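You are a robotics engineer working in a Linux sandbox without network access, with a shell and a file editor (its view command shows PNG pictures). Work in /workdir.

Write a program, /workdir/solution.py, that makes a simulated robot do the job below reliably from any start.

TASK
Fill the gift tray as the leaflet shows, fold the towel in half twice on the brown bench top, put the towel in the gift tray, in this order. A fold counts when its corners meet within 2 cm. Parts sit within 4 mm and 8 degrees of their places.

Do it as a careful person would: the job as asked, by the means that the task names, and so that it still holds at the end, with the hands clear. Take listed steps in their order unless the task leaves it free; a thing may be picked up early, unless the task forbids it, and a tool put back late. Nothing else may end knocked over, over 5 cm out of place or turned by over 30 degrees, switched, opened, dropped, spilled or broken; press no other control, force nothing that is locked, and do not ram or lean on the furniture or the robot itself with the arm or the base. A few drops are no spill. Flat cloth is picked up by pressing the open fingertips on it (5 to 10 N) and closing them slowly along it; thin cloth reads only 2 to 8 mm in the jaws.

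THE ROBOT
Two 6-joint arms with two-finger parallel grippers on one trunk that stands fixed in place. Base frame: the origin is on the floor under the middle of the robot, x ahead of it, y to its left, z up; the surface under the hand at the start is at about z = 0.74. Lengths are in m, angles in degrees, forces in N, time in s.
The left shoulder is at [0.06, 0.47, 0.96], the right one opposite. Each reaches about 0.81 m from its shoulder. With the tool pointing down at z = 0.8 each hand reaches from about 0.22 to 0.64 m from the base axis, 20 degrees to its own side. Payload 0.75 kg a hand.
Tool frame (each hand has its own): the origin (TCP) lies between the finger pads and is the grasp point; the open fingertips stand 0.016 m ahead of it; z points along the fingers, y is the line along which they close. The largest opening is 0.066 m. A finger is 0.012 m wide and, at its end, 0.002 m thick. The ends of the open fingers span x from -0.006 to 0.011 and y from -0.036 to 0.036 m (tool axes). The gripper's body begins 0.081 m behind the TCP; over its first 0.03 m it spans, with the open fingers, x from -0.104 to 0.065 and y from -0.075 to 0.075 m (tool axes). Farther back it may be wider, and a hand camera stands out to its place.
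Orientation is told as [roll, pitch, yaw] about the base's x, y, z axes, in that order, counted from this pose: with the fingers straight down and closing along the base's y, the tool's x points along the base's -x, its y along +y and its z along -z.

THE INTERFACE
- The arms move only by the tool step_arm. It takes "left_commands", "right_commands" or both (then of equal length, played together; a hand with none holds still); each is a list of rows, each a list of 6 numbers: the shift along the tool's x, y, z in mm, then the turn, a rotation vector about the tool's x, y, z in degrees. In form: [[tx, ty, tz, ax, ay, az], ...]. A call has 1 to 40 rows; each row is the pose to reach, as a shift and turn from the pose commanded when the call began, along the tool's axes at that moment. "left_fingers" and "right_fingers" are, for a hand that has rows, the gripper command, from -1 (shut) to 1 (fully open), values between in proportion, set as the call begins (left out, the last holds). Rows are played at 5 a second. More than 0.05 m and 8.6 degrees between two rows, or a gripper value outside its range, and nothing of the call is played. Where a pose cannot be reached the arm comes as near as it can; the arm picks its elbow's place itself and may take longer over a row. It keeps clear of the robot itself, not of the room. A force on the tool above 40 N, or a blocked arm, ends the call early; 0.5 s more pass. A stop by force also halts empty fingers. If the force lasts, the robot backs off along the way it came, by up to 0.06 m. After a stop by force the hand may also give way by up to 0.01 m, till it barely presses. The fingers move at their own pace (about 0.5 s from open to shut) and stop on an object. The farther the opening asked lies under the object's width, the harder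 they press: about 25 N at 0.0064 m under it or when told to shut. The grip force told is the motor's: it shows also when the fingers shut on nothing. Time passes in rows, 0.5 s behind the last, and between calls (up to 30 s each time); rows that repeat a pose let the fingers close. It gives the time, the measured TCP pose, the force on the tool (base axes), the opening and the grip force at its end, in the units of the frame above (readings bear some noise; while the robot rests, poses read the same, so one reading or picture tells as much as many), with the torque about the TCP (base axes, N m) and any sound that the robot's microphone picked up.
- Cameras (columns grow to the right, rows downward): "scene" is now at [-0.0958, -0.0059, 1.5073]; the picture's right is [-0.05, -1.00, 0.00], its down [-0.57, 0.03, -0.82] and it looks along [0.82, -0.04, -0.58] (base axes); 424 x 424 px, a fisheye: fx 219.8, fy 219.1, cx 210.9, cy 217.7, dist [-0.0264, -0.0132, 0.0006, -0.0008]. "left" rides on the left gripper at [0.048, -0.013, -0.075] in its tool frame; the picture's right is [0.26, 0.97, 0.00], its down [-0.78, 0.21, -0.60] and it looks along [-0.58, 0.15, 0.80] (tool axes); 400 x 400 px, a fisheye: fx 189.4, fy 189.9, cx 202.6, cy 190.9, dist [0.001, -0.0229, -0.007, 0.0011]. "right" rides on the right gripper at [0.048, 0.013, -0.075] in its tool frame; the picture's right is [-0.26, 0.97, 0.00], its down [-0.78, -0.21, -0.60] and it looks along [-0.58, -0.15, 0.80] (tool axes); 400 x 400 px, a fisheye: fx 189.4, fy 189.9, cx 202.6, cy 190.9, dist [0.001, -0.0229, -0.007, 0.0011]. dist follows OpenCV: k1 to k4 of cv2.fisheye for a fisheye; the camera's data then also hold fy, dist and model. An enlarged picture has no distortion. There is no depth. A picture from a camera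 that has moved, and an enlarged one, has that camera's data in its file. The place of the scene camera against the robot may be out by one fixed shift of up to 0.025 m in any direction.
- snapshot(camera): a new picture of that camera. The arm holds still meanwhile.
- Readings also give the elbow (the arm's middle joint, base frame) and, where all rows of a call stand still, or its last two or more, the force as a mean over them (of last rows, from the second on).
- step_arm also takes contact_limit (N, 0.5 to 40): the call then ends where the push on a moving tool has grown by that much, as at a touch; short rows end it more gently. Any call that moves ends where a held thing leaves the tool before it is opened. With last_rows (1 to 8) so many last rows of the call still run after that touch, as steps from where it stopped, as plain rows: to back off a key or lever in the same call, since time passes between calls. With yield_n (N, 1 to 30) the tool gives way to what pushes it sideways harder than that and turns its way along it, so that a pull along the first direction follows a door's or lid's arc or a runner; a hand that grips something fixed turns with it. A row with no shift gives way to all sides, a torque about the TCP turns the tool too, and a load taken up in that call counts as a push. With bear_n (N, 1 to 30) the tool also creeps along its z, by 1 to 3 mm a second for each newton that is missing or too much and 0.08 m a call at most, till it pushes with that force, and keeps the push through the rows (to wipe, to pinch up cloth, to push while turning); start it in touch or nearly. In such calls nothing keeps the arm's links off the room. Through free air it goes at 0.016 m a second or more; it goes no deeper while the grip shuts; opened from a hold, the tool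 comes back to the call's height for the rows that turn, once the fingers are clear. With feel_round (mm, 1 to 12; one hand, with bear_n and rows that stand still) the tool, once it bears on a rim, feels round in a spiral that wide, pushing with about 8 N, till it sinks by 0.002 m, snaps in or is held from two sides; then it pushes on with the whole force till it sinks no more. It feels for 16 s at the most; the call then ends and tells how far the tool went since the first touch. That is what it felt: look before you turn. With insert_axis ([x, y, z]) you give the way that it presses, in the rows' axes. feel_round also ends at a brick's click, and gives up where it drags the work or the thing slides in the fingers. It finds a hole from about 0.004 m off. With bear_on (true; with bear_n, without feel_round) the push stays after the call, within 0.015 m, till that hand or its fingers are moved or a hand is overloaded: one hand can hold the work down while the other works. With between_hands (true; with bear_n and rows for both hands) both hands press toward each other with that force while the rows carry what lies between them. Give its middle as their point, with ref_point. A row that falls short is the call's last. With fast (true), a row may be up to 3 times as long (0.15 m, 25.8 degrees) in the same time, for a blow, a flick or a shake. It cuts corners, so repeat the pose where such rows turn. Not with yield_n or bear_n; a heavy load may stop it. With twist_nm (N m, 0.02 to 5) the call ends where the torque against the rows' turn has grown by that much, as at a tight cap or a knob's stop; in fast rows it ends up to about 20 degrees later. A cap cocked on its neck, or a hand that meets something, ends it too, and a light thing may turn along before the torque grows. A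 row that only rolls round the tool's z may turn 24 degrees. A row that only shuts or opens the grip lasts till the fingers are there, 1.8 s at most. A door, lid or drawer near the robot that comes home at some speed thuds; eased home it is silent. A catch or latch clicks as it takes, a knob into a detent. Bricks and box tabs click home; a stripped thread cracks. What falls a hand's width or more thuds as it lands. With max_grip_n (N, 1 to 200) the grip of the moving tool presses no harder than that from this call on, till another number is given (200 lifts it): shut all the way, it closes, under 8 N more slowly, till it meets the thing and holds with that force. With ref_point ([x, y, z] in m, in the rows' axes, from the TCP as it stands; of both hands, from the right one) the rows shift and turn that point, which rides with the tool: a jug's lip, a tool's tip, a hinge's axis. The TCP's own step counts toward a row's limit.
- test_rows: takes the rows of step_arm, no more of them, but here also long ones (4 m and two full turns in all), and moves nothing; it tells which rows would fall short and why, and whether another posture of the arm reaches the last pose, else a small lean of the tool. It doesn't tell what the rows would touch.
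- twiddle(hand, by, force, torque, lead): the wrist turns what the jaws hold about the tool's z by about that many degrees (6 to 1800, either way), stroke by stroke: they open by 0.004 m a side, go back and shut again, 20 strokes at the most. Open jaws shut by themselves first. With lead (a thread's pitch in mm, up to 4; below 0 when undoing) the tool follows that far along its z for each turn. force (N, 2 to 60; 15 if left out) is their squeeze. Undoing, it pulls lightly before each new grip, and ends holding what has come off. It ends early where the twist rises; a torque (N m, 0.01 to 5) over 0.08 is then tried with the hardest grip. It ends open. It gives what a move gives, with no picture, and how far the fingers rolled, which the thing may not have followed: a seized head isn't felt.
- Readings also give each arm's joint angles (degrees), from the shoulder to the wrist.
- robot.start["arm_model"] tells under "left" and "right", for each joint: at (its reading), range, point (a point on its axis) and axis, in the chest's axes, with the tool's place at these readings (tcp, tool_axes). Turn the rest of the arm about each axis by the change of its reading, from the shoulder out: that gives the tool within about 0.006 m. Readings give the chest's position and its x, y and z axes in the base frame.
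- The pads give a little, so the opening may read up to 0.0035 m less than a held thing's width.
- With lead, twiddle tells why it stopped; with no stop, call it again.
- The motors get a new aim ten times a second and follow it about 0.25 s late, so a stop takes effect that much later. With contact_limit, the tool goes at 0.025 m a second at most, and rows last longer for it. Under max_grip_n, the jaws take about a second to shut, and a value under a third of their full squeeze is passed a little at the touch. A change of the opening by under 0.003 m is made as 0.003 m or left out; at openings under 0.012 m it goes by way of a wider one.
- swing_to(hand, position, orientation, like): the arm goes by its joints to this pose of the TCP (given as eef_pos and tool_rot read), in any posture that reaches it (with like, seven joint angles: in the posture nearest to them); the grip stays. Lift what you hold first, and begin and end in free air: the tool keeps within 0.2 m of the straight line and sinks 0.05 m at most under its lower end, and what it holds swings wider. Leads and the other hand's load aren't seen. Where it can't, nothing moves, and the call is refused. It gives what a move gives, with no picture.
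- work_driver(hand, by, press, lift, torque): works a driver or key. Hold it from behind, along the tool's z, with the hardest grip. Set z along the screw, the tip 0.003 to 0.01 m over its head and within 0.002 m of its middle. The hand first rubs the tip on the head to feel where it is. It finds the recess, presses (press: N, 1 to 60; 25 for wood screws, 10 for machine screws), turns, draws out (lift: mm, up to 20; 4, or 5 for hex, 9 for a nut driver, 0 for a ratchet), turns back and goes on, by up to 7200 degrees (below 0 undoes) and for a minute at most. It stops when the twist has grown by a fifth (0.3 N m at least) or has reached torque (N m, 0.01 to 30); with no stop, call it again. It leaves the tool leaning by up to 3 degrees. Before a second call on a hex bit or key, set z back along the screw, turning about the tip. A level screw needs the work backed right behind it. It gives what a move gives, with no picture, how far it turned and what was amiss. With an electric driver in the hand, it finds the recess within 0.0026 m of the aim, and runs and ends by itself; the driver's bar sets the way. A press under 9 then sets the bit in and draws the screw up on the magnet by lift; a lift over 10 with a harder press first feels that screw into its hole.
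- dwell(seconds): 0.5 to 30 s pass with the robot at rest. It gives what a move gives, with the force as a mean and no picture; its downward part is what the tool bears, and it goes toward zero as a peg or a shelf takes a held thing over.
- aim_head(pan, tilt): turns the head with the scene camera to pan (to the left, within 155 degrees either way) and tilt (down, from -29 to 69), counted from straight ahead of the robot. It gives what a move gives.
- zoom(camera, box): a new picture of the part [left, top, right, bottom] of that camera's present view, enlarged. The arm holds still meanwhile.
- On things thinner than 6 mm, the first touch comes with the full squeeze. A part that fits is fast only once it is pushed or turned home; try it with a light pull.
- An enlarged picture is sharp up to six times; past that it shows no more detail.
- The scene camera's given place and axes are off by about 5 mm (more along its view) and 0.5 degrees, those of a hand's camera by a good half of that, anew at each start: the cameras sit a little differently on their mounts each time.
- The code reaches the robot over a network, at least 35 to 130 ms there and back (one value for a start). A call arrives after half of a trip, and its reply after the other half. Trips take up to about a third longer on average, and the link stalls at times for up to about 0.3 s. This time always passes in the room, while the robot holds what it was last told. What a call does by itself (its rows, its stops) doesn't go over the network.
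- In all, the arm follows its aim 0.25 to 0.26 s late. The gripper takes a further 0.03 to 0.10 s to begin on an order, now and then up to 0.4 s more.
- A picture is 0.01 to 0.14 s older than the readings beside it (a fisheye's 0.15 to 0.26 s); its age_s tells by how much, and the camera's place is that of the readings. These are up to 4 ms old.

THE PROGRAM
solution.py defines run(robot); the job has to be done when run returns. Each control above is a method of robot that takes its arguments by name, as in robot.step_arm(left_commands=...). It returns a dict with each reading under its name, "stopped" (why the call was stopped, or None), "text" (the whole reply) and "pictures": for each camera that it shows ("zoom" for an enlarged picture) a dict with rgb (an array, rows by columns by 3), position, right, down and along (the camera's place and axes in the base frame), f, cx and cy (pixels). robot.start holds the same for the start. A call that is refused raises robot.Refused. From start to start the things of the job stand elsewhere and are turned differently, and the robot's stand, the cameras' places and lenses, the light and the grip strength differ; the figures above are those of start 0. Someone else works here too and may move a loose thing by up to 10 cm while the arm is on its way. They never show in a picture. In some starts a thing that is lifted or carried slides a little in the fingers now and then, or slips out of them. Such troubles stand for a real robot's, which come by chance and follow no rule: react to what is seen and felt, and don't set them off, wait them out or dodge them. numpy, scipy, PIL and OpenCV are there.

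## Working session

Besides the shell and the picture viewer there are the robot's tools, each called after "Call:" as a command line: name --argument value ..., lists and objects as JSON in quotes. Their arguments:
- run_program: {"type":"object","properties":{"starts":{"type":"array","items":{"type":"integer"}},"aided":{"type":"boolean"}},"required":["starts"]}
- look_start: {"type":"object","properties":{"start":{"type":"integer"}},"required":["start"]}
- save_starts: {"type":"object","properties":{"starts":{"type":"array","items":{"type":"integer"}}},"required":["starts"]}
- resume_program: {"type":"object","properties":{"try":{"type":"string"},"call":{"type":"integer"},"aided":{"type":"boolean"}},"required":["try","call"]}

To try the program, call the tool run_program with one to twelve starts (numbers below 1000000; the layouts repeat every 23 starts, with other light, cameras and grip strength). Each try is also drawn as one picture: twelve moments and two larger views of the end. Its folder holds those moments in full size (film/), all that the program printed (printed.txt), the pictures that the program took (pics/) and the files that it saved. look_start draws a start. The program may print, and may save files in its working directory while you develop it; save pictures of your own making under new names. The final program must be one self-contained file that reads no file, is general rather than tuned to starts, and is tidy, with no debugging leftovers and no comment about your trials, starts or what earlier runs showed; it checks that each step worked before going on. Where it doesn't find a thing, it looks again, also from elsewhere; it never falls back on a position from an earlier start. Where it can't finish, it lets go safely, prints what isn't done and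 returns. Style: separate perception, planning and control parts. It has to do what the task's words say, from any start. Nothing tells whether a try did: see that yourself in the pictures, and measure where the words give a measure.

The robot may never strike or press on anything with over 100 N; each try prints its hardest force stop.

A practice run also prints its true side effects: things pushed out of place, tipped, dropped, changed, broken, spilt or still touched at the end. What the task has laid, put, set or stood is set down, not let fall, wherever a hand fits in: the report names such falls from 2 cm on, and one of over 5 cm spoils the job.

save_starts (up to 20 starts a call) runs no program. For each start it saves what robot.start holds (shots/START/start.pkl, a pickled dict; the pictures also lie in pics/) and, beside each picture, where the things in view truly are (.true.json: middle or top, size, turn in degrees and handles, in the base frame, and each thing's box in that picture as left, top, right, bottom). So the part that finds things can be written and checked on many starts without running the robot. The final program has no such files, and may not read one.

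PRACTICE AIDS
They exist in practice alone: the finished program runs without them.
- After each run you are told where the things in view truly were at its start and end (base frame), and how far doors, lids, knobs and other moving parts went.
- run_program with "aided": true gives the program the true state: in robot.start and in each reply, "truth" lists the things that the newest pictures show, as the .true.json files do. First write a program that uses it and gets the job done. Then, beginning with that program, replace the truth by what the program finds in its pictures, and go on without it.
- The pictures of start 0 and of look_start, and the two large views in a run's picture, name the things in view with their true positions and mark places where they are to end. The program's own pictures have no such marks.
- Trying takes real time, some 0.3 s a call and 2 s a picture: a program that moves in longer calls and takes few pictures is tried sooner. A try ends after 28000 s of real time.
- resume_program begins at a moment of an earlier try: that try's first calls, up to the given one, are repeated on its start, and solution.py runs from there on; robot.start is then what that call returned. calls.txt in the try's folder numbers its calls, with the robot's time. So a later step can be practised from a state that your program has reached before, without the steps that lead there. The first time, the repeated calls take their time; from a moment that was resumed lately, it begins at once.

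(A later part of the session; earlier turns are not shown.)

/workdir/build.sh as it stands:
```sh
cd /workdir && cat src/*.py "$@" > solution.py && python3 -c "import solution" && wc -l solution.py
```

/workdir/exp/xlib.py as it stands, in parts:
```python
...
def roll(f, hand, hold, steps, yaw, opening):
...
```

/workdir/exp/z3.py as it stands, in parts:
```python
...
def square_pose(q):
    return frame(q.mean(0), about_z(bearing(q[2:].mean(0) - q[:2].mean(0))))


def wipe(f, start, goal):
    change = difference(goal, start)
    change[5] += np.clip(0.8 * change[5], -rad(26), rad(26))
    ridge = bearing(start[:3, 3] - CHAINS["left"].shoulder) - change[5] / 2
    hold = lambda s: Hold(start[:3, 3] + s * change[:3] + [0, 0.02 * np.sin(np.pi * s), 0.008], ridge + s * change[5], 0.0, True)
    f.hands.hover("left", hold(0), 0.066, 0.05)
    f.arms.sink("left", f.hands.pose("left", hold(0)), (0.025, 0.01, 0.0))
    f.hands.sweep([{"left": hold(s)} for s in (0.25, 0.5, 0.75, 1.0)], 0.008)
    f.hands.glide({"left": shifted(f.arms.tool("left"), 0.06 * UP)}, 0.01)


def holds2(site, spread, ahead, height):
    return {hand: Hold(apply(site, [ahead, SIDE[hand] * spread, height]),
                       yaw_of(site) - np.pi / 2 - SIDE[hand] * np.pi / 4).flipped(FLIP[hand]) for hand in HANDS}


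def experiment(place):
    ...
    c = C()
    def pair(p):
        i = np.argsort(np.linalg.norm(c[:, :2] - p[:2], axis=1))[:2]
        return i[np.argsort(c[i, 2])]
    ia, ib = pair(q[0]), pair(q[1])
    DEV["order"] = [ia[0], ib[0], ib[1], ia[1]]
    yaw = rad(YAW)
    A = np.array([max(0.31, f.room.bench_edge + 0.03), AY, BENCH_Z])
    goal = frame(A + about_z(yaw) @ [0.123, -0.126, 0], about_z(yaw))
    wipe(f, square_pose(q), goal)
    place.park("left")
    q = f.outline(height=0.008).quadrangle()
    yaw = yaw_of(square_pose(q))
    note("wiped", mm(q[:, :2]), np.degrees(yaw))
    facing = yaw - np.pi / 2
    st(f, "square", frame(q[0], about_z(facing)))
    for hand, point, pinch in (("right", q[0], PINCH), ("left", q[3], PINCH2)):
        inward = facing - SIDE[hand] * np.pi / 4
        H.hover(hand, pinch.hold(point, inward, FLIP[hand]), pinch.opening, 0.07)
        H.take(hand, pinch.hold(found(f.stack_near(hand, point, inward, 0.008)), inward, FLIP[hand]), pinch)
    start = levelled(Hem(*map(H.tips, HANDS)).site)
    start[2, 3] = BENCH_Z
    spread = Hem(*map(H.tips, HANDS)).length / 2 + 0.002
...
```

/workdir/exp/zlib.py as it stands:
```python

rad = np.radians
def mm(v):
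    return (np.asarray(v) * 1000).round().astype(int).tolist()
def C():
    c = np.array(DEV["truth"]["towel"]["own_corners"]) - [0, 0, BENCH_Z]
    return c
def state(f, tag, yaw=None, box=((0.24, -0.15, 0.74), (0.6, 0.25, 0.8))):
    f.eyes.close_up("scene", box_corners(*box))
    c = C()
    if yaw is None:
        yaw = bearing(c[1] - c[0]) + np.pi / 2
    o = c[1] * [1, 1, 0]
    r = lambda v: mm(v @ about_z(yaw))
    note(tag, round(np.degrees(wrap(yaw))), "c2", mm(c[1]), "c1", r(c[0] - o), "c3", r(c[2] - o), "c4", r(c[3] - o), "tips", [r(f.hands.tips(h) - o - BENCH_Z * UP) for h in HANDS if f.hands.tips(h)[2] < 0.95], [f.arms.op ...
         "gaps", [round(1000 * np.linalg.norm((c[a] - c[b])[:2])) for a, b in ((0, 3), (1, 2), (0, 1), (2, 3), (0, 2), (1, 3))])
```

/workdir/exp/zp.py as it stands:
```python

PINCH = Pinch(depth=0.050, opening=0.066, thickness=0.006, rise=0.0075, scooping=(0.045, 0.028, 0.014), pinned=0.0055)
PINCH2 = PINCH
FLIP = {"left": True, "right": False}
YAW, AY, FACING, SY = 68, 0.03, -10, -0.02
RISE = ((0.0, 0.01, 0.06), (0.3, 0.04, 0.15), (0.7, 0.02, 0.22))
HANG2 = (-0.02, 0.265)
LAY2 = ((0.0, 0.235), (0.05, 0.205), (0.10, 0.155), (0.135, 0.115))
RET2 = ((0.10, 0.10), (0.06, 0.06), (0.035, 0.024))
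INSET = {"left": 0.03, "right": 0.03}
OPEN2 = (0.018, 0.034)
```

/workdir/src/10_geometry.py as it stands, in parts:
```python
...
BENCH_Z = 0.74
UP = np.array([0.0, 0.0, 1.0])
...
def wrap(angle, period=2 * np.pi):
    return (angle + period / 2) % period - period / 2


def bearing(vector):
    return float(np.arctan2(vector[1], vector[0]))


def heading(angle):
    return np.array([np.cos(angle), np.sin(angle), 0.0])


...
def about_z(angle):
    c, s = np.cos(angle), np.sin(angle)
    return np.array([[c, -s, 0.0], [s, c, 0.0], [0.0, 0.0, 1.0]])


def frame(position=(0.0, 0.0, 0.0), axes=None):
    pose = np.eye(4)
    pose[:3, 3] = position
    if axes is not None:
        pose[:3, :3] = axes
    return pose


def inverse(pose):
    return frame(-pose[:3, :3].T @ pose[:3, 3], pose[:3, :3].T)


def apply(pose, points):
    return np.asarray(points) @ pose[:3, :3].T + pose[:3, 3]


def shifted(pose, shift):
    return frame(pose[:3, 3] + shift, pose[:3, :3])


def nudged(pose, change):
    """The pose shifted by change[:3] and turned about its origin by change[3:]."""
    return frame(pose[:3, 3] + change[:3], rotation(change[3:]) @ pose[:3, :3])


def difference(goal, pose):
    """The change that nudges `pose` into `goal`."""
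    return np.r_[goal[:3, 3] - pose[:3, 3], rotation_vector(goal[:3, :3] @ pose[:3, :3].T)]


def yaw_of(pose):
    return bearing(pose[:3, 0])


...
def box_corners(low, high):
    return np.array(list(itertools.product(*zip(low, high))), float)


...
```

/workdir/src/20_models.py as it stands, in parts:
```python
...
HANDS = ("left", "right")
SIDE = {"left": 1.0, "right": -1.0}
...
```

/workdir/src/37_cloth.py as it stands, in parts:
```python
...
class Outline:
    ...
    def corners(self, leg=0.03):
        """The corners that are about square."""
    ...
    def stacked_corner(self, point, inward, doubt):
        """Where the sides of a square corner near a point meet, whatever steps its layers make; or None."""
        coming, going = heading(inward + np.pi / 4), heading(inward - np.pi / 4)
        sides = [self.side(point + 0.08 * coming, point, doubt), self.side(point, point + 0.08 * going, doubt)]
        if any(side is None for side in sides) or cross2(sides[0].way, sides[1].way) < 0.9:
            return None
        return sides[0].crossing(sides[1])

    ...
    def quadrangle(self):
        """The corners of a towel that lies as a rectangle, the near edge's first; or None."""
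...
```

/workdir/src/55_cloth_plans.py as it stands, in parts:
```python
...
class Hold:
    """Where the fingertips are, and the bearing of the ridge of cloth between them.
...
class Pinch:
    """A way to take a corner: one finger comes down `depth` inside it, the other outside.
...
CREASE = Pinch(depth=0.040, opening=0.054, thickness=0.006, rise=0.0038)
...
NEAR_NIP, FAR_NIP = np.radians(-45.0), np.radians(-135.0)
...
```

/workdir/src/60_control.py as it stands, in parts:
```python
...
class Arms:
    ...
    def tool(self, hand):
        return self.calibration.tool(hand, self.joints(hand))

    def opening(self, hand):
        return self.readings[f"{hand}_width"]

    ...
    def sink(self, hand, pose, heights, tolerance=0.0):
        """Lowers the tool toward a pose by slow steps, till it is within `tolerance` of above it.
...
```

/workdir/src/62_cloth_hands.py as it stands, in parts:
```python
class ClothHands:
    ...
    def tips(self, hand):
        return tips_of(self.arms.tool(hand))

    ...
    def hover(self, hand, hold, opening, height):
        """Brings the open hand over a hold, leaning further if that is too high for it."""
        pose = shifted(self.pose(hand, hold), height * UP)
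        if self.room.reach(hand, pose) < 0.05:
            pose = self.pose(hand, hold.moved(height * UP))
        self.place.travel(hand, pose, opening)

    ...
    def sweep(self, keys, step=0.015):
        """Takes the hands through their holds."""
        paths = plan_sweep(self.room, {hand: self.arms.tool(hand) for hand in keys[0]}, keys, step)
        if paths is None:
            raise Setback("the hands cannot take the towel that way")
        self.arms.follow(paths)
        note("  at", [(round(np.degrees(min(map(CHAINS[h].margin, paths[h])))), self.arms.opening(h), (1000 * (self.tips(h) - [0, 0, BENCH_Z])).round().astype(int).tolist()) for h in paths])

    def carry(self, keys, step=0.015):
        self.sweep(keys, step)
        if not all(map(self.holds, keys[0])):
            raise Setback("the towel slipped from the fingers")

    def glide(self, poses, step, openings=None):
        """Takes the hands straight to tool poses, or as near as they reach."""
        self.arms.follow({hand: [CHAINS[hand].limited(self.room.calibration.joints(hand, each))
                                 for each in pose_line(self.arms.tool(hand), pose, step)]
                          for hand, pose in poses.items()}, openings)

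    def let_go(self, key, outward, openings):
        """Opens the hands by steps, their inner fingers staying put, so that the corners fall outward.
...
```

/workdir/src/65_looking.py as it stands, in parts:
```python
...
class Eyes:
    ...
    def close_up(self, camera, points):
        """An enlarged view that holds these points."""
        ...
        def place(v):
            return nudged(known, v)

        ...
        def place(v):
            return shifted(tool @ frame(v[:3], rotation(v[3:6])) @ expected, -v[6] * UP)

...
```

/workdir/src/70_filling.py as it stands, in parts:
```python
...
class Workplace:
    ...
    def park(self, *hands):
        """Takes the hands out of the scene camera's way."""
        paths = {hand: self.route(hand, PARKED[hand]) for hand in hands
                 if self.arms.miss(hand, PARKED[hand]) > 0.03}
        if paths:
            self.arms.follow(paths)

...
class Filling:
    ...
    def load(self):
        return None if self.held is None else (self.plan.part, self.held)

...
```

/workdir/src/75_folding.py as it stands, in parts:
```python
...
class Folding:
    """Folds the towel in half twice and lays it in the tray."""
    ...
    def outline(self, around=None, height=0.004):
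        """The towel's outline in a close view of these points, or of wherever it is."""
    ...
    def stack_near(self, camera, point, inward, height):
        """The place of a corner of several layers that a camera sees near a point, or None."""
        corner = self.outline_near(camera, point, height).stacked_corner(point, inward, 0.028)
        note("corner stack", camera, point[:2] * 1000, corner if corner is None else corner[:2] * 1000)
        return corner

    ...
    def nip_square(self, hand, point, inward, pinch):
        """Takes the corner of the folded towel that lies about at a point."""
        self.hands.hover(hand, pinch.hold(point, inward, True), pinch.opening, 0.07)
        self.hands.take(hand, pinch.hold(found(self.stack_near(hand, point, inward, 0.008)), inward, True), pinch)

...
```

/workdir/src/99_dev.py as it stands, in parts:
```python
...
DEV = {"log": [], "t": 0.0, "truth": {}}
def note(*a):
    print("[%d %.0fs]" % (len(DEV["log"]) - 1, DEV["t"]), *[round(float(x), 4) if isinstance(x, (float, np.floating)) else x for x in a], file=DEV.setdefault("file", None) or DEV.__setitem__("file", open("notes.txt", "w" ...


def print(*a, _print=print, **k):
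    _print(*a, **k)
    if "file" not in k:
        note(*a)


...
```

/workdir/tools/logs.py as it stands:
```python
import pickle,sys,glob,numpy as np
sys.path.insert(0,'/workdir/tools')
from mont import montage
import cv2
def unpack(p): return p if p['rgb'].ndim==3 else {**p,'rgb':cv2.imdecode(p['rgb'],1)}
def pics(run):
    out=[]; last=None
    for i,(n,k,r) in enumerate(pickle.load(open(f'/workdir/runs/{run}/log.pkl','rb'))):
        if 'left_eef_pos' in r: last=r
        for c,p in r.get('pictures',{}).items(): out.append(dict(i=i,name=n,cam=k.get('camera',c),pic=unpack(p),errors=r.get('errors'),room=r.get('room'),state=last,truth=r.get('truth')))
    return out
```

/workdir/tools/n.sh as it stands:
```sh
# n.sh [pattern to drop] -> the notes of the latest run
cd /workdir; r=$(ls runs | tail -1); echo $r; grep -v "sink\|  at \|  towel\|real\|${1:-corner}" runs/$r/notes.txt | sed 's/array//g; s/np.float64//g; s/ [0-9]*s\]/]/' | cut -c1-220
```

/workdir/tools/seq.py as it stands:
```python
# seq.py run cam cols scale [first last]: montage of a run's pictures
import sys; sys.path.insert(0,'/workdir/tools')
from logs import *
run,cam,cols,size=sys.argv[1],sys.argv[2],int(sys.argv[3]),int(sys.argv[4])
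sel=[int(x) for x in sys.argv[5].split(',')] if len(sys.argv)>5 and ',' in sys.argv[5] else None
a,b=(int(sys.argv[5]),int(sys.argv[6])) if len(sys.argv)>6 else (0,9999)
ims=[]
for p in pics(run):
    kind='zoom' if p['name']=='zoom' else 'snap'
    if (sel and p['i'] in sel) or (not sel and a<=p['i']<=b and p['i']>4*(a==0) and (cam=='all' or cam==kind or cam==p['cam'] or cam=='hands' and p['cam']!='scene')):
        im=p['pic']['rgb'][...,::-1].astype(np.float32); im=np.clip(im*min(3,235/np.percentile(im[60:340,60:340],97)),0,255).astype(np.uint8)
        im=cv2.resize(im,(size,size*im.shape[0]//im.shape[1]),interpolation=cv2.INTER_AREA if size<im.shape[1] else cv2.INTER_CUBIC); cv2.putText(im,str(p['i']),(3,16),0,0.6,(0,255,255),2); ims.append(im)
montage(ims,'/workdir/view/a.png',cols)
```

View /workdir/view/a.png

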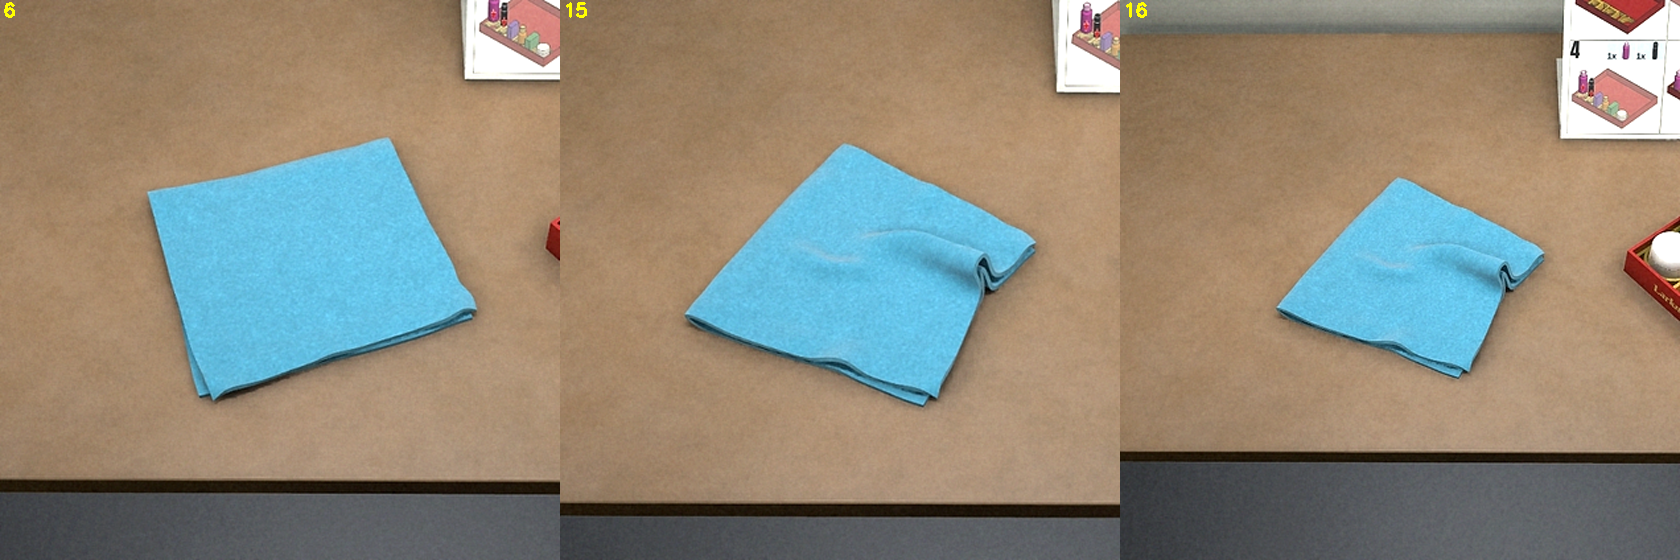

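```bash
cd /workdir && python3 - <<'EOF'
s=open('exp/z3.py').read()
a=s.index("def wipe("); b=s.index("def holds2")
s=s[:a]+'''def wipe(f, start, goal):
    change = difference(goal, start)
    def hold(s):
        pose = nudged(start, s * change)
        return Hold(apply(pose, [PRESS, -PRESS, 0.008]), yaw_of(pose) - np.pi / 4, 0.0, True)
    f.hands.hover("left", hold(0), 0.066, 0.05)
    f.arms.sink("left", f.hands.pose("left", hold(0)), (0.025, 0.01, 0.0))
    f.hands.sweep([{"left": hold(s)} for s in (0.5, 1.0)], 0.008)
    f.hands.glide({"left": shifted(f.arms.tool("left"), 0.06 * UP)}, 0.01)


'''+s[b:]
a=s.index("    goal = frame(A +"); b=s.index("    facing = yaw - np.pi / 2")
s=s[:a]+'''    wipe(f, frame(q[0], square_pose(q)[:3, :3]), frame(A, about_z(yaw)))
    place.park("left")
    o = f.outline(height=0.008)
    note("corners", [(mm(k.point[:2]), round(np.degrees(k.coming)), round(np.degrees(k.going))) for k in o.corners()])
    side = o.side(A + 0.24 * heading(yaw), A, 0.05)
    yaw = bearing(-side.way)
    q[0] = o.stacked_corner(A, yaw - np.pi / 4, 0.03)
    q[3] = o.stacked_corner(q[0] + 0.246 * heading(yaw), yaw - 0.75 * np.pi, 0.03)
    note("wiped", mm(q[[0, 3], :2]), np.degrees(yaw))
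'''+s[b:]
open('exp/z3.py','w').write(s)
EOF
sed -i 's/^YAW, AY.*/YAW, AY, FACING, SY, PRESS = 58, 0.04, -10, -0.02, 0.057/' exp/zp.py && sh build.sh exp/zlib.py exp/zp.py exp/z3.py
```

```text
2889 solution.py
```

Call:
resume_program --try "069_start4" --call 260 --aided true

```text
start 4: the program ran to its end; ended at 541 s after 26 calls; force stops 0; side effects: hair towel is still touched; picture: runs/073_start4/film.png
truly, at the start (base frame, m): gift tray middle [0.478, -0.363, 0.76], turned -142.0 degrees; hair mask jar middle [0.312, -0.037, 0.765], turned 173.0 degrees; shampoo bar box middle [0.582, -0.044, 0.775], turned -75.0 degrees; hair oil bottle middle [0.498, 0.0, 0.785], turned -76.0 degrees; hair tie box middle [0.437, 0.035, 0.78], turned 178.0 degrees; hair mist bottle middle [0.56, -0.122, 0.789], turned -100.0 degrees; conditioner bottle middle [0.487, -0.079, 0.799], turned -165.0 degrees; towel middle [0.41, 0.303, 0.757], its own corners [[0.314, 0.411, 0.743], [0.417, 0.326, 0.743], [0.562, 0.206, 0.743], [0.317, 0.168, 0.743]], 37% lying open; brown bench top top [0.605, 0.02, 0.74], turned -90.0 degrees; gift tray top [0.452, -0.384, 0.744], turned -142.0 degrees
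truly, at the end (base frame, m): gift tray middle [0.471, -0.364, 0.76], turned -142.0 degrees; hair mask jar middle [0.466, -0.213, 0.769], turned 121.0 degrees; shampoo bar box middle [0.5, -0.257, 0.779], turned -142.0 degrees; hair oil bottle middle [0.53, -0.296, 0.789], turned -114.0 degrees; hair tie box middle [0.559, -0.333, 0.784], turned -140.0 degrees; hair mist bottle middle [0.586, -0.369, 0.793], turned 176.0 degrees; conditioner bottle middle [0.619, -0.409, 0.803], turned 129.0 degrees; towel middle [0.461, 0.05, 0.747], its own corners [[0.329, 0.075, 0.742], [0.427, -0.117, 0.743], [0.433, -0.118, 0.746], [0.339, 0.06, 0.752]], 48% lying open; brown bench top top [0.605, 0.02, 0.74], turned -90.0 degrees
Traceback (most recent call last): | line 2763, in run | line 2855, in experiment | line 1948, in take | line 1936, in scoop | line 1836, in trace | line 1828, in follow | line 1823, in _play | <run_path>.Setback: the arm did not get there
```

```bash
cd /workdir && sh tools/n.sh "sink|towel|corner |open"; python3 tools/seq.py 073_start4 zoom 5 380 0 200
```

```text
073_start4
[15] corners [([634, 10], 33, 125), ([495, 227], 120, -149), ([300, 63], -135, -45), ([371, -29], -125, -63), ([429, -122], -53, 35)]
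[15] wiped [[299, 61], [494, 229]] 41.091
[16] square -49 c3@ [220, -17, 6] c2 [-6, -4, 3] c1 [-220, 26, 3] c4 [-208, 18, 4] tips [] [0.066, 0.0319] gaps [14, 7, 216, 209, 222, 203]
[19] corner stack right [299.3  61.5] [301.3  61.2]
[23]   pressed right -0.9488 [-1.1 -2.4 -1.8] tilt 21.9465 reach 17.9423
[26] Traceback (most recent call last): | line 2763, in run | line 2855, in experiment | line 1948, in take | line 1936, in scoop | line 1836, in trace | line 1828, in follow | line 1823, in _play | <run_path>.Setback: t
```

View /workdir/view/a.png

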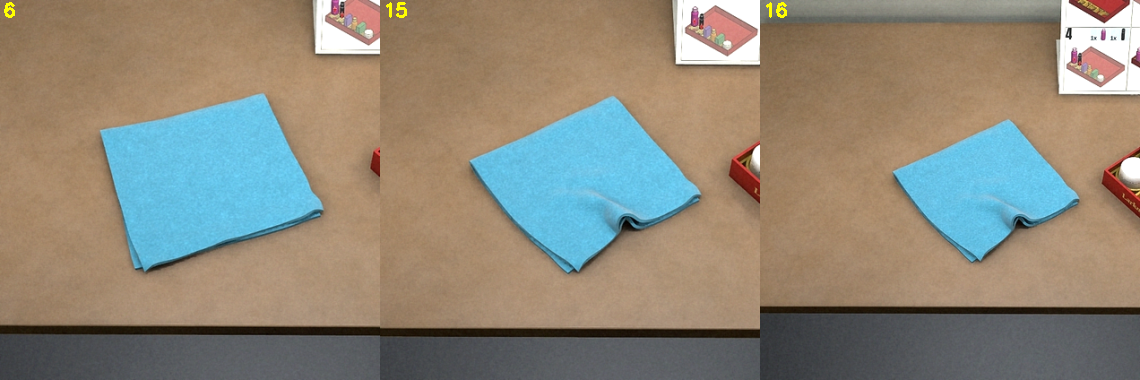

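```bash
cd /workdir && cat > /tmp/t2.py <<'EOF'
import pickle, numpy as np
L=pickle.load(open('/workdir/runs/073_start4/log.pkl','rb'))
for i in range(22,27):
    n,kw,r=L[i]
    print(i,n,r.get('right_joint angles'),r.get('right_eef_pos'),r.get('right_tool_rot'),r.get('right_width'))
print(L[26][2]['text'][:600])
EOF
python3 /tmp/t2.py; grep -n "class Chain" -A75 src/20_models.py | grep -n -i "limit\|margin\|LOW\|HIGH"
```

```text
22 step_arm [63.7, 45.8, 0.0, 78.9, 3.2, 33.7, 150.1] [0.3105, 0.0495, 0.7695] [8.7, 19.9, -87.3] 0.0659
23 step_arm [63.7, 47.0, 0.0, 78.8, 3.4, 32.4, 149.2] [0.3107, 0.0503, 0.76] [9.1, 20.0, -86.5] 0.066
24 step_arm [63.0, 48.4, 0.0, 76.3, 3.2, 32.5, 148.5] [0.3219, 0.0561, 0.7593] [10.0, 20.6, -86.1] 0.0453
25 step_arm [63.4, 48.4, 0.0, 77.5, -4.3, 28.0, 153.8] [0.333, 0.0585, 0.7595] [15.4, 21.4, -84.3] 0.0283
26 step_arm [66.2, 47.9, 0.0, 80.8, -29.6, 24.2, 175.0] [0.3367, 0.0574, 0.7597] [26.1, 19.1, -80.1] 0.0145
time_s: 541.3
left_eef_pos: [0.2737, 0.6231, 1.0614]
left_tool_rot: [3.6, 3.3, 0.5]
left_force: [2.3, 0.7, 0.5]
left_torque: [0.04, 0.04, 0.01]
left_width: 0.066
left_grasp_force: 0.0
left_joint angles: [-32.0, -17.7, 0.0, 108.4, -4.9, 90.3, -31.6]
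left_elbow: [0.031, 0.4519, 1.2641]
right_eef_pos: [0.3367, 0.0574, 0.7597]
right_tool_rot: [26.1, 19.1, -80.1]
right_force: [3.2, 11.7, -0.5]
right_torque: [-0.21, -0.05, -0.01]
right_width: 0.0145
right_grasp_force: 0.4
right_joint angles: [66.2, 47.9, 0.0, 80.8, -29.6, 24.2, 175.0]
right_elbow: [0.166, -0.2301, 1.117]
right hand out of reach, app
7:18-    LIMITS = np.radians([[-170, 170], [-100, 67], [22, 160], [-120, 120], [10, 122], [-168, 168]])
40:51-    def margin(self, q):
41:52-        """How far the joints stay from their limits; below 0 the posture is out of reach."""
42:53-        return float(min((q - self.LIMITS[:, 0]).min(), (self.LIMITS[:, 1] - q).min()))
44:55-    def limited(self, q):
45:56-        return np.clip(q, self.LIMITS[:, 0] + 0.05, self.LIMITS[:, 1] - 0.05)
```

```bash
cd /workdir && sed -i 's/^FLIP = .*/FLIP = {"left": True, "right": True}/; s/(0.045, 0.028, 0.014), pinned=0.0055/(0.045, 0.028, 0.016), pinned=0.005/' exp/zp.py && sh build.sh exp/zlib.py exp/zp.py exp/z3.py
```

```text
2889 solution.py
```

Call:
resume_program --try "069_start4" --call 260 --aided true

```text
start 4: the program ran to its end; ended at 617 s after 66 calls; force stops 0; side effects: none; picture: runs/074_start4/film.png
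truly, at the start (base frame, m): gift tray middle [0.478, -0.363, 0.76], turned -142.0 degrees; hair mask jar middle [0.312, -0.037, 0.765], turned 173.0 degrees; shampoo bar box middle [0.582, -0.044, 0.775], turned -75.0 degrees; hair oil bottle middle [0.498, 0.0, 0.785], turned -76.0 degrees; hair tie box middle [0.437, 0.035, 0.78], turned 178.0 degrees; hair mist bottle middle [0.56, -0.122, 0.789], turned -100.0 degrees; conditioner bottle middle [0.487, -0.079, 0.799], turned -165.0 degrees; towel middle [0.41, 0.303, 0.757], its own corners [[0.314, 0.411, 0.743], [0.417, 0.326, 0.743], [0.562, 0.206, 0.743], [0.317, 0.168, 0.743]], 37% lying open; brown bench top top [0.605, 0.02, 0.74], turned -90.0 degrees; gift tray top [0.452, -0.384, 0.744], turned -142.0 degrees
truly, at the end (base frame, m): gift tray middle [0.471, -0.364, 0.76], turned -142.0 degrees; hair mask jar middle [0.466, -0.213, 0.769], turned 121.0 degrees; shampoo bar box middle [0.5, -0.257, 0.779], turned -142.0 degrees; hair oil bottle middle [0.53, -0.296, 0.789], turned -114.0 degrees; hair tie box middle [0.559, -0.333, 0.784], turned -140.0 degrees; hair mist bottle middle [0.586, -0.369, 0.793], turned 176.0 degrees; conditioner bottle middle [0.619, -0.409, 0.803], turned 129.0 degrees; towel middle [0.397, 0.092, 0.755], its own corners [[0.346, 0.007, 0.76], [0.332, -0.015, 0.743], [0.359, -0.029, 0.743], [0.33, -0.01, 0.779]], 25% lying open; brown bench top top [0.605, 0.02, 0.74], turned -90.0 degrees; gift tray top [0.445, -0.384, 0.744], turned -142.0 degrees; sun fluid box middle [0.535, -0.82, 0.789], turned -75.0 degrees; wide lock lid middle [0.45, -0.895, 0.757], turned -99.0 degrees
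```

```bash
cd /workdir && sh tools/n.sh "sink|towel|corner |open"; python3 tools/seq.py 074_start4 zoom 5 380 16 200
```

```text
074_start4
[15] corners [([634, 11], 33, 125), ([495, 226], 120, -150), ([301, 64], -137, -47), ([431, -123], -53, 37)]
[15] wiped [[300, 61], [493, 229]] 41.3714
[16] square -49 c3@ [219, -18, 6] c2 [-5, -4, 3] c1 [-219, 26, 3] c4 [-207, 19, 4] tips [] [0.066, 0.0319] gaps [14, 6, 217, 208, 221, 204]
[19] corner stack right [299.8  60.7] [303.8  61.6]
[23]   pressed right 0.8332 [-0.9 -2.   0.5] tilt 19.1093 reach 17.279
[27]   pinched right 0.0073
[31] corner stack left [493.2 228.6] [487.6 226.2]
[35]   pressed left 1.3379 [-1.8  1.4 -1. ] tilt 6.525 reach 22.8438
[39]   pinched left 0.0069
[41] spread 0.0905
[42] nipped -49 c3@ [191, -138, 6] c2 [-5, -5, 3] c1 [-203, 52, 12] c4 [-192, 43, 15] tips [[-191, 227, 12], [-191, 50, 12]] [0.0065, 0.007] gaps [14, 7, 206, 197, 210, 193]
[44] hang -10 c3@ [25, -124, 50] c2 [-25, 9, 41] c1 [-56, 36, 260] c4 [-47, 29, 269] tips [[-45, 215, 265], [-45, 33, 265]] [0.0064, 0.0067] gaps [11, 26, 41, 55, 67, 30]
[46] lay -10 c3@ [42, -128, 22] c2 [-25, 10, 13] c1 [-54, 41, 232] c4 [-45, 34, 241] tips [[-43, 218, 234], [-43, 38, 237]] [0.0064, 0.0067] gaps [12, 27, 43, 56, 68, 31]
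[48] lay -10 c3@ [45, -125, 3] c2 [-34, 8, 3] c1 [-6, 39, 199] c4 [2, 32, 208] tips [[3, 216, 203], [5, 35, 204]] [0.0064, 0.0067] gaps [11, 35, 41, 32, 39, 43]
[50] lay -10 c3@ [46, -125, 3] c2 [-35, 9, 3] c1 [43, 38, 148] c4 [52, 30, 158] tips [[55, 215, 155], [53, 34, 154]] [0.0064, 0.0067] gaps [11, 36, 83, 60, 57, 89]
[52] lay -10 c3@ [46, -124, 3] c2 [-35, 7, 3] c1 [79, 38, 109] c4 [87, 31, 118] tips [[90, 215, 114], [89, 34, 115]] [0.0064, 0.0067] gaps [11, 35, 118, 92, 87, 124]
[53] ends [[21, 125, 0], [1, -115, 0]]
[55] ret -10 c3@ [46, -124, 3] c2 [-35, 7, 3] c1 [48, 36, 93] c4 [55, 28, 103] tips [[73, 211, 98], [58, 31, 99]] [0.0064, 0.0067] gaps [11, 35, 87, 62, 59, 92]
[56] corner stack left [383.4 221. ] [376.9 223.6]
[57] corner stack right [322.9 -11.9] None
[57] ends [[14, 127, 0], [1, -115, 0]]
[59] land -10 c3@ [45, -123, 3] c2 [-34, 7, 3] c1 [-14, 40, 14] c4 [-7, 31, 24] tips [[4, 219, 25], [-5, 36, 20]] [0.0064, 0.0065] gaps [12, 35, 38, 32, 43, 36]
[60]   open [([-0.5, -0.4, -0.8]), ([-0.5, -0.6, -2. ])]
[61]   open [([-0.1, -0.8, -0.6]), ([-0.9, -0.3, -1.7])]
[64] END -10 c3@ [40, -125, 3] c2 [-29, 9, 3] c1 [-19, 33, 20] c4 [-32, 14, 39] tips [] [0.0344, 0.0335] gaps [23, 30, 26, 35, 38, 5]
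[66] packet [[8, 135], [-11, -125], [122, -126], [130, 128]]
```

View /workdir/view/a.png

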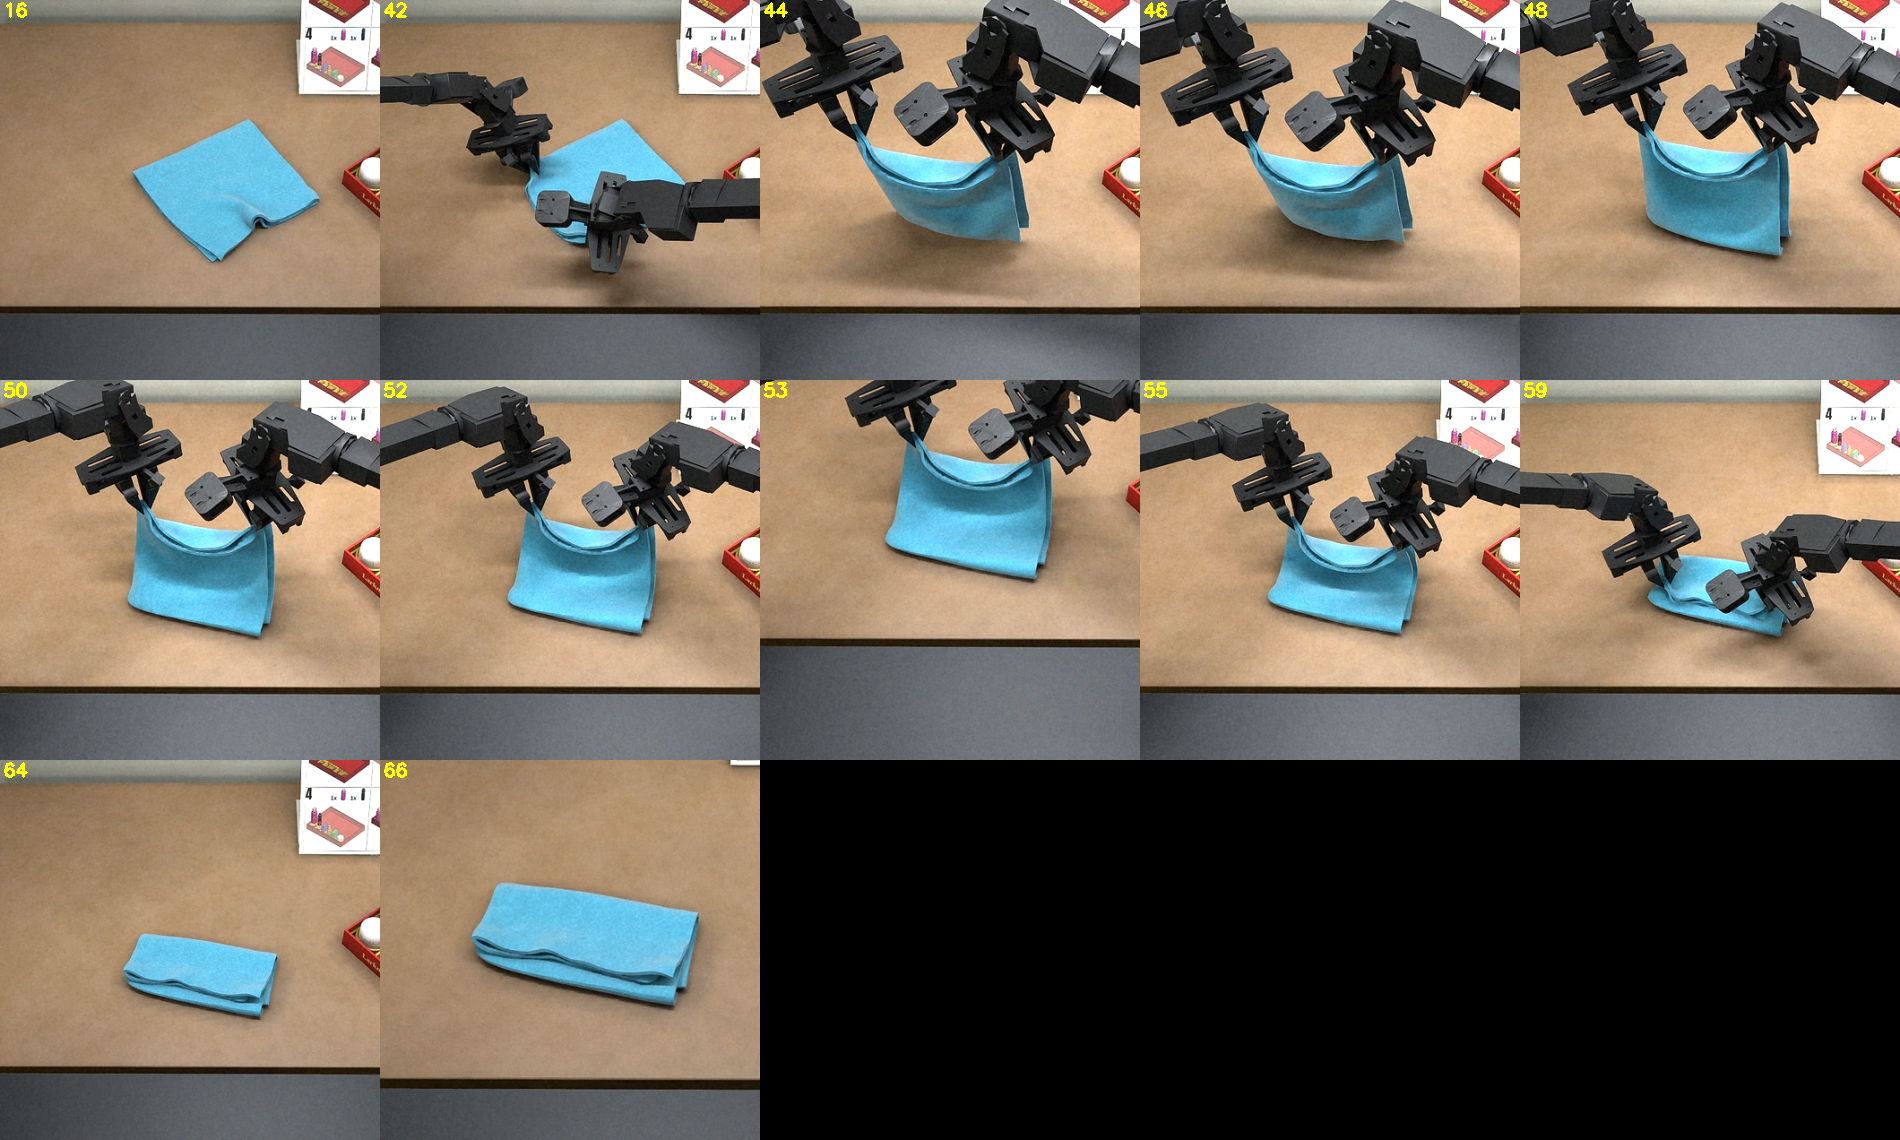

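```bash
cd /workdir && for k in 2 3 12 18 17 19 5 7; do [ -d runs/069_start$k ] && echo "== $k" && grep -h "STAT" runs/069_start$k/notes.txt | grep -v "land1\|land3\|scooped" | cut -c1-200; done; ls runs | grep 069
```

```text
== 3
[244 481s] STAT square 24 c2 [412, -104, 3] c1 [10, 255, 3] c3 [4, -2, 9] c4 [4, 248, 9] tips [] [0.0319, 0.0323] gaps [9, 4, 256, 250, 257, 248]
[267 536s] STAT nipped 24 c2 [406, -91, 3] c1 [41, 229, 13] c3 [4, -2, 9] c4 [34, 222, 20] tips [[236, 221, 13], [34, 221, 11]] [0.0042, 0.0042] gaps [10, 4, 232, 226, 233, 225]
[272 549s] STAT land2 24 c2 [410, -101, 3] c1 [39, 15, 26] c3 [4, -2, 8] c4 [36, 13, 39] tips [[216, 12, 26], [29, 16, 29]] [0.0038, 0.0042] gaps [4, 4, 42, 35, 39, 38]
[281 565s] STAT packet 22 c2 [412, -96, 3] c1 [-6, -17, 14] c3 [3, -1, 8] c4 [-6, -48, 6] tips [] [0.0319, 0.0319] gaps [31, 3, 18, 48, 18, 49]
[307 639s] STAT end -85 c2 [556, -246, 6] c1 [-70, -46, 11] c3 [-40, -15, 13] c4 [-63, -63, 8] tips [] [0.0319, 0.0346] gaps [19, 43, 83, 53, 43, 89]
== 12
[264 502s] STAT square 24 c2 [430, -72, 3] c1 [0, 257, 3] c3 [5, 1, 9] c4 [-3, 249, 8] tips [] [0.0316, 0.0316] gaps [9, 5, 257, 248, 256, 249]
[287 550s] STAT nipped 24 c2 [422, -58, 3] c1 [26, 231, 10] c3 [3, 0, 9] c4 [28, 223, 17] tips [[232, 224, 12], [28, 219, 10]] [0.0046, 0.0041] gaps [9, 3, 232, 224, 232, 224]
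[292 563s] STAT land2 24 c2 [424, -61, 3] c1 [44, 20, 27] c3 [3, -3, 8] c4 [37, 11, 35] tips [[218, 10, 25], [32, 13, 31]] [0.0043, 0.0041] gaps [11, 4, 48, 36, 46, 38]
[301 578s] STAT packet 22 c2 [421, -61, 3] c1 [18, 37, 53] c3 [3, -2, 8] c4 [6, 10, 52] tips [] [0.0321, 0.0321] gaps [29, 4, 41, 13, 42, 12]
[327 647s] STAT end -180 c2 [421, -308, 7] c1 [-121, -37, 45] c3 [-126, -95, 7] c4 [-125, -68, 43] tips [] [0.0321, 0.035] gaps [31, 158, 127, 27, 58, 142]
== 18
[270 490s] STAT square 22 c2 [422, -64, 3] c1 [2, 255, 3] c3 [5, 4, 9] c4 [-6, 245, 6] tips [] [0.0321, 0.0318] gaps [13, 6, 255, 242, 251, 245]
[293 544s] STAT nipped 22 c2 [418, -48, 3] c1 [24, 231, 12] c3 [2, 2, 9] c4 [26, 218, 18] tips [[232, 226, 12], [24, 219, 7]] [0.0043, 0.0042] gaps [13, 3, 232, 217, 229, 220]
[298 556s] STAT land2 22 c2 [420, -54, 3] c1 [47, 12, 27] c3 [0, 1, 9] c4 [31, 6, 32] tips [[221, 12, 25], [25, 11, 24]] [0.0043, 0.0039] gaps [17, 1, 49, 31, 48, 32]
[307 571s] STAT packet 18 c2 [426, -53, 3] c1 [15, -6, 23] c3 [-1, 1, 8] c4 [1, -31, 6] tips [] [0.0323, 0.0319] gaps [29, 1, 16, 32, 17, 31]
[333 640s] STAT end -174 c2 [576, -311, 7] c1 [9, 0, 29] c3 [-5, 13, 16] c4 [-4, -17, 7] tips [] [0.0323, 0.0344] gaps [21, 13, 9, 29, 19, 17]
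069_start0
069_start1
069_start10
069_start12
069_start13
069_start16
069_start18
069_start21
069_start3
069_start4
069_start6
069_start8
```

```bash
cd /workdir && cat > exp/z4.py <<'EOF'

def st(f, tag, yaw):
    f.eyes.close_up("scene", box_corners((0.28, -0.12, 0.74), (0.66, 0.3, 0.85)))
    c = C()[DEV["order"]]
    o = c[1] * [1, 1, 0]
    r = lambda v: mm(v @ about_z(yaw))
    note(tag, round(np.degrees(wrap(yaw))), "c2@", mm(c[1]), "c3", r(c[2] - o), "c4", r(c[3] - o), "c1", r(c[0] - o), "tips", [r(f.hands.tips(h) - o - BENCH_Z * UP) for h in HANDS if f.hands.tips(h)[2] < 0.95], [f.arms.opening(h) for h in HANDS],
         "gaps", [round(1000 * np.linalg.norm((c[a] - c[b])[:2])) for a, b in ((0, 3), (1, 2), (0, 1), (2, 3), (0, 2), (1, 3))])


def square_pose(q):
    return frame(q.mean(0), about_z(bearing(q[2:].mean(0) - q[:2].mean(0))))


def ordered(q, yaw):
    return min((np.roll(q, k, axis=0) for k in range(4)), key=lambda r: abs(wrap(yaw_of(square_pose(r)) - yaw)))


def twist(f, start, goal):
    change = difference(goal, start)
    def key(s, z=0.008):
        pose = nudged(start, s * change)
        r = 0.075 + 0.002 * s
        return {hand: Hold(apply(pose, [SIDE[hand] * r, SIDE[hand] * r, z]), yaw_of(pose) + {"left": -rad(45), "right": rad(0)}[hand]) for hand in HANDS}
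    for hand, hold in key(0).items():
        f.hands.hover(hand, hold, 0.012, 0.05)
        f.arms.sink(hand, f.hands.pose(hand, hold), (0.025, 0.01, 0.0))
    f.hands.sweep([key(s) for s in (0.25, 0.5, 0.75, 1.0)], 0.008)
    f.hands.sweep([key(1.0, z) for z in (0.03, 0.07)], 0.012)


def holds2(corner, aside, height, turn, slant):
    yaw, turn = yaw_of(corner), np.radians(turn)
    return {"right": Hold(apply(corner, [U2[0], aside, height]), yaw - turn, np.radians(slant)),
            "left": Hold(apply(corner, [U2[1], aside + 0.0, height]), yaw + turn, -np.radians(slant) * 0)}


def experiment(place):
    f = Folding(place)
    H = f.hands
    q = f.outline(height=0.008).quadrangle()
    c = C()
    def pair(p):
        i = np.argsort(np.linalg.norm(c[:, :2] - p[:2], axis=1))[:2]
        return i[np.argsort(c[i, 2])]
    ia, ib = pair(q[0]), pair(q[1])
    DEV["order"] = [ia[0], ib[0], ib[1], ia[1]]
    st(f, "start", yaw_of(square_pose(q)))
    yaw = rad(YAW)
    A = np.array([max(0.30, f.room.bench_edge + 0.025), AY, BENCH_Z])
    twist(f, square_pose(q), frame(A + about_z(yaw) @ [0.123, -0.126, 0], about_z(yaw)))
    place.park(*HANDS)
    q = ordered(f.outline(height=0.008).quadrangle(), yaw)
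    yaw = yaw_of(square_pose(q))
    note("wiped", mm(q[:, :2]), np.degrees(yaw))
    st(f, "square", yaw)
    f.nip_square("right", q[0], yaw + NEAR_NIP, PINCH)
    f.nip_square("left", q[3], yaw + FAR_NIP, PINCH2)
    st(f, "nipped", yaw)
    corner = frame(q[1] + 0.012 * heading(yaw + 2.0), about_z(yaw))
    H.carry([holds2(corner, *key) for key in RAISE2], 0.012)
    st(f, "raised", yaw)
    for camera in ("scene", "right"):
        seen = f.stack_near(camera, corner[:3, 3], yaw + np.pi / 4, 0.007)
        corner[:3, 3] = corner[:3, 3] if seen is None else seen
    H.carry([holds2(corner, *key) for key in LOWER2], 0.012)
    st(f, "land", yaw)
    H.let_go(holds2(corner, *LOWER2[-1]), {"right": yaw - np.radians(130), "left": yaw - np.radians(50)}, (0.018, 0.032))
    place.park(*HANDS)
    st(f, "END", yaw)
    q = ordered(f.outline(height=0.012).quadrangle(), yaw)
    note("packet", mm(apply(inverse(corner), q)[:, :2]))
    after(f, q, yaw)


def after(f, q, yaw):
    H = f.hands
    corner = frame(q[1], about_z(yaw))
    def key(v, z):
        return Hold(apply(corner, [0.035, v, z]), yaw + np.pi / 2, 0.0, True)
    H.hover("right", key(-0.02, 0.002), 0.04, 0.06)
    f.arms.sink("right", H.pose("right", key(-0.02, 0.002)), (0.03, 0.01, 0.0))
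    for v in TAMP:
        H.sweep([{"right": key(v, 0.002)}], 0.005)
        st(f, "tamp", yaw)
    H.sweep([{"right": key(-0.02, 0.003)}, {"right": key(-0.02, 0.06)}], 0.008)
    f.place.park("right")
    st(f, "TAMPED", yaw)
EOF
cat > exp/zp.py <<'EOF'

PINCH = Pinch(depth=0.046, opening=0.062, thickness=0.006, rise=0.007, scooping=(0.043, 0.028, 0.016), pinned=0.005)
PINCH2 = CREASE
YAW, AY = 58, 0.06
U2 = (0.032, 0.229)
RAISE2 = ((0.185, 0.05, -35, 0), (0.16, 0.08, -18, 10), (0.125, 0.095, 0, 25))
LOWER2 = ((0.09, 0.082, 15, 35), (0.06, 0.055, 30, 35), (0.04, 0.026, 40, 30))
TAMP = (0.008, 0.02, 0.032)
EOF
sh build.sh exp/zlib.py exp/zp.py exp/z4.py
```

```text
2882 solution.py
```

Call:
resume_program --try "069_start4" --call 260 --aided true

```text
start 4: the program ran to its end; ended at 614 s after 57 calls; force stops 0; side effects: none; picture: runs/075_start4/film.png
truly, at the start (base frame, m): gift tray middle [0.478, -0.363, 0.76], turned -142.0 degrees; hair mask jar middle [0.312, -0.037, 0.765], turned 173.0 degrees; shampoo bar box middle [0.582, -0.044, 0.775], turned -75.0 degrees; hair oil bottle middle [0.498, 0.0, 0.785], turned -76.0 degrees; hair tie box middle [0.437, 0.035, 0.78], turned 178.0 degrees; hair mist bottle middle [0.56, -0.122, 0.789], turned -100.0 degrees; conditioner bottle middle [0.487, -0.079, 0.799], turned -165.0 degrees; towel middle [0.41, 0.303, 0.757], its own corners [[0.314, 0.411, 0.743], [0.417, 0.326, 0.743], [0.562, 0.206, 0.743], [0.317, 0.168, 0.743]], 37% lying open; brown bench top top [0.605, 0.02, 0.74], turned -90.0 degrees; gift tray top [0.452, -0.384, 0.744], turned -142.0 degrees
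truly, at the end (base frame, m): gift tray middle [0.471, -0.364, 0.76], turned -142.0 degrees; hair mask jar middle [0.466, -0.213, 0.769], turned 121.0 degrees; shampoo bar box middle [0.5, -0.257, 0.779], turned -142.0 degrees; hair oil bottle middle [0.53, -0.296, 0.789], turned -114.0 degrees; hair tie box middle [0.559, -0.333, 0.784], turned -140.0 degrees; hair mist bottle middle [0.586, -0.369, 0.793], turned 176.0 degrees; conditioner bottle middle [0.619, -0.409, 0.803], turned 129.0 degrees; towel middle [0.521, 0.074, 0.751], its own corners [[0.507, -0.034, 0.764], [0.503, -0.061, 0.743], [0.51, -0.06, 0.746], [0.505, -0.053, 0.763]], 27% lying open; brown bench top top [0.605, 0.02, 0.74], turned -90.0 degrees; gift tray top [0.445, -0.384, 0.744], turned -142.0 degrees; sun fluid box middle [0.535, -0.82, 0.789], turned -75.0 degrees; wide lock lid middle [0.45, -0.895, 0.757], turned -99.0 degrees
Traceback (most recent call last): | line 2763, in run | line 2867, in experiment | line 2875, in after | line 1895, in hover | line 1890, in pose | <run_path>.Setback: the right hand does not reach the towel
```

```bash
cd /workdir && sh tools/n.sh "sink|towel|corner |open"; python3 tools/seq.py 075_start4 zoom 5 380 8 200
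```

```text
075_start4
[7] start 19 c2@ [388, -85, 3] c3 [5, -4, 7] c4 [-5, 245, 4] c1 [2, 256, 3] tips [] [0.0324, 0.0319] gaps [13, 6, 256, 249, 260, 245]
[20] wiped [[294, 69], [513, -81], [642, 125], [431, 272]] 56.8891
[21] square 57 c2@ [508, -73, 3] c3 [4, -4, 6] c4 [-1, 245, 4] c1 [8, 257, 3] tips [] [0.0124, 0.0119] gaps [15, 6, 257, 250, 262, 245]
[24] corner stack right [293.5  69.3] [294.8  68.4]
[28]   pressed right 0.9332 [-0.7 -1.4  0.4] tilt 21.9346 reach 16.8507
[32]   pinched right 0.0062
[36] corner stack left [430.6 272.2] [430.9 274.9]
[40]   pressed left 0.6375 [-0.1  0.6 -0.2] tilt 4.0353 reach 31.9969
[41]   pinched left 0.0067
[44] nipped 57 c2@ [501, -58, 3] c3 [5, -5, 6] c4 [25, 213, 16] c1 [34, 225, 11] tips [[228, 229, 14], [31, 213, 12]] [0.006, 0.0059] gaps [15, 7, 227, 219, 232, 214]
[46] raised 57 c2@ [506, -61, 3] c3 [5, -5, 6] c4 [9, 122, 101] c1 [23, 125, 98] tips [[206, 120, 94], [15, 120, 96]] [0.0058, 0.0057] gaps [15, 7, 127, 127, 132, 122]
[47] corner stack scene [501.  -78.9] None
[48] corner stack right [501.  -78.9] [516.9 -68.8]
[50] land 57 c2@ [503, -60, 3] c3 [4, -6, 6] c4 [28, 27, 31] c1 [42, 22, 27] tips [[229, 24, 25], [32, 23, 25]] [0.0057, 0.0056] gaps [14, 7, 47, 40, 47, 39]
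[51]   open [([-0.4, -0. , -3.2]), ([-0.6,  0.3, -1.1])]
[52]   open [([-0.5,  0.1, -1.8]), ([-0.4, -0.9, -1.2])]
[55] END 57 c2@ [503, -61, 3] c3 [5, -5, 6] c4 [8, 3, 23] c1 [25, 11, 24] tips [] [0.0317, 0.0316] gaps [19, 7, 27, 9, 26, 8]
[57] packet [[-3, 148], [-7, 12], [248, -2], [246, 135]]
[57] Traceback (most recent call last): | line 2763, in run | line 2867, in experiment | line 2875, in after | line 1895, in hover | line 1890, in pose | <run_path>.Setback: the right hand does not reach the towel
```

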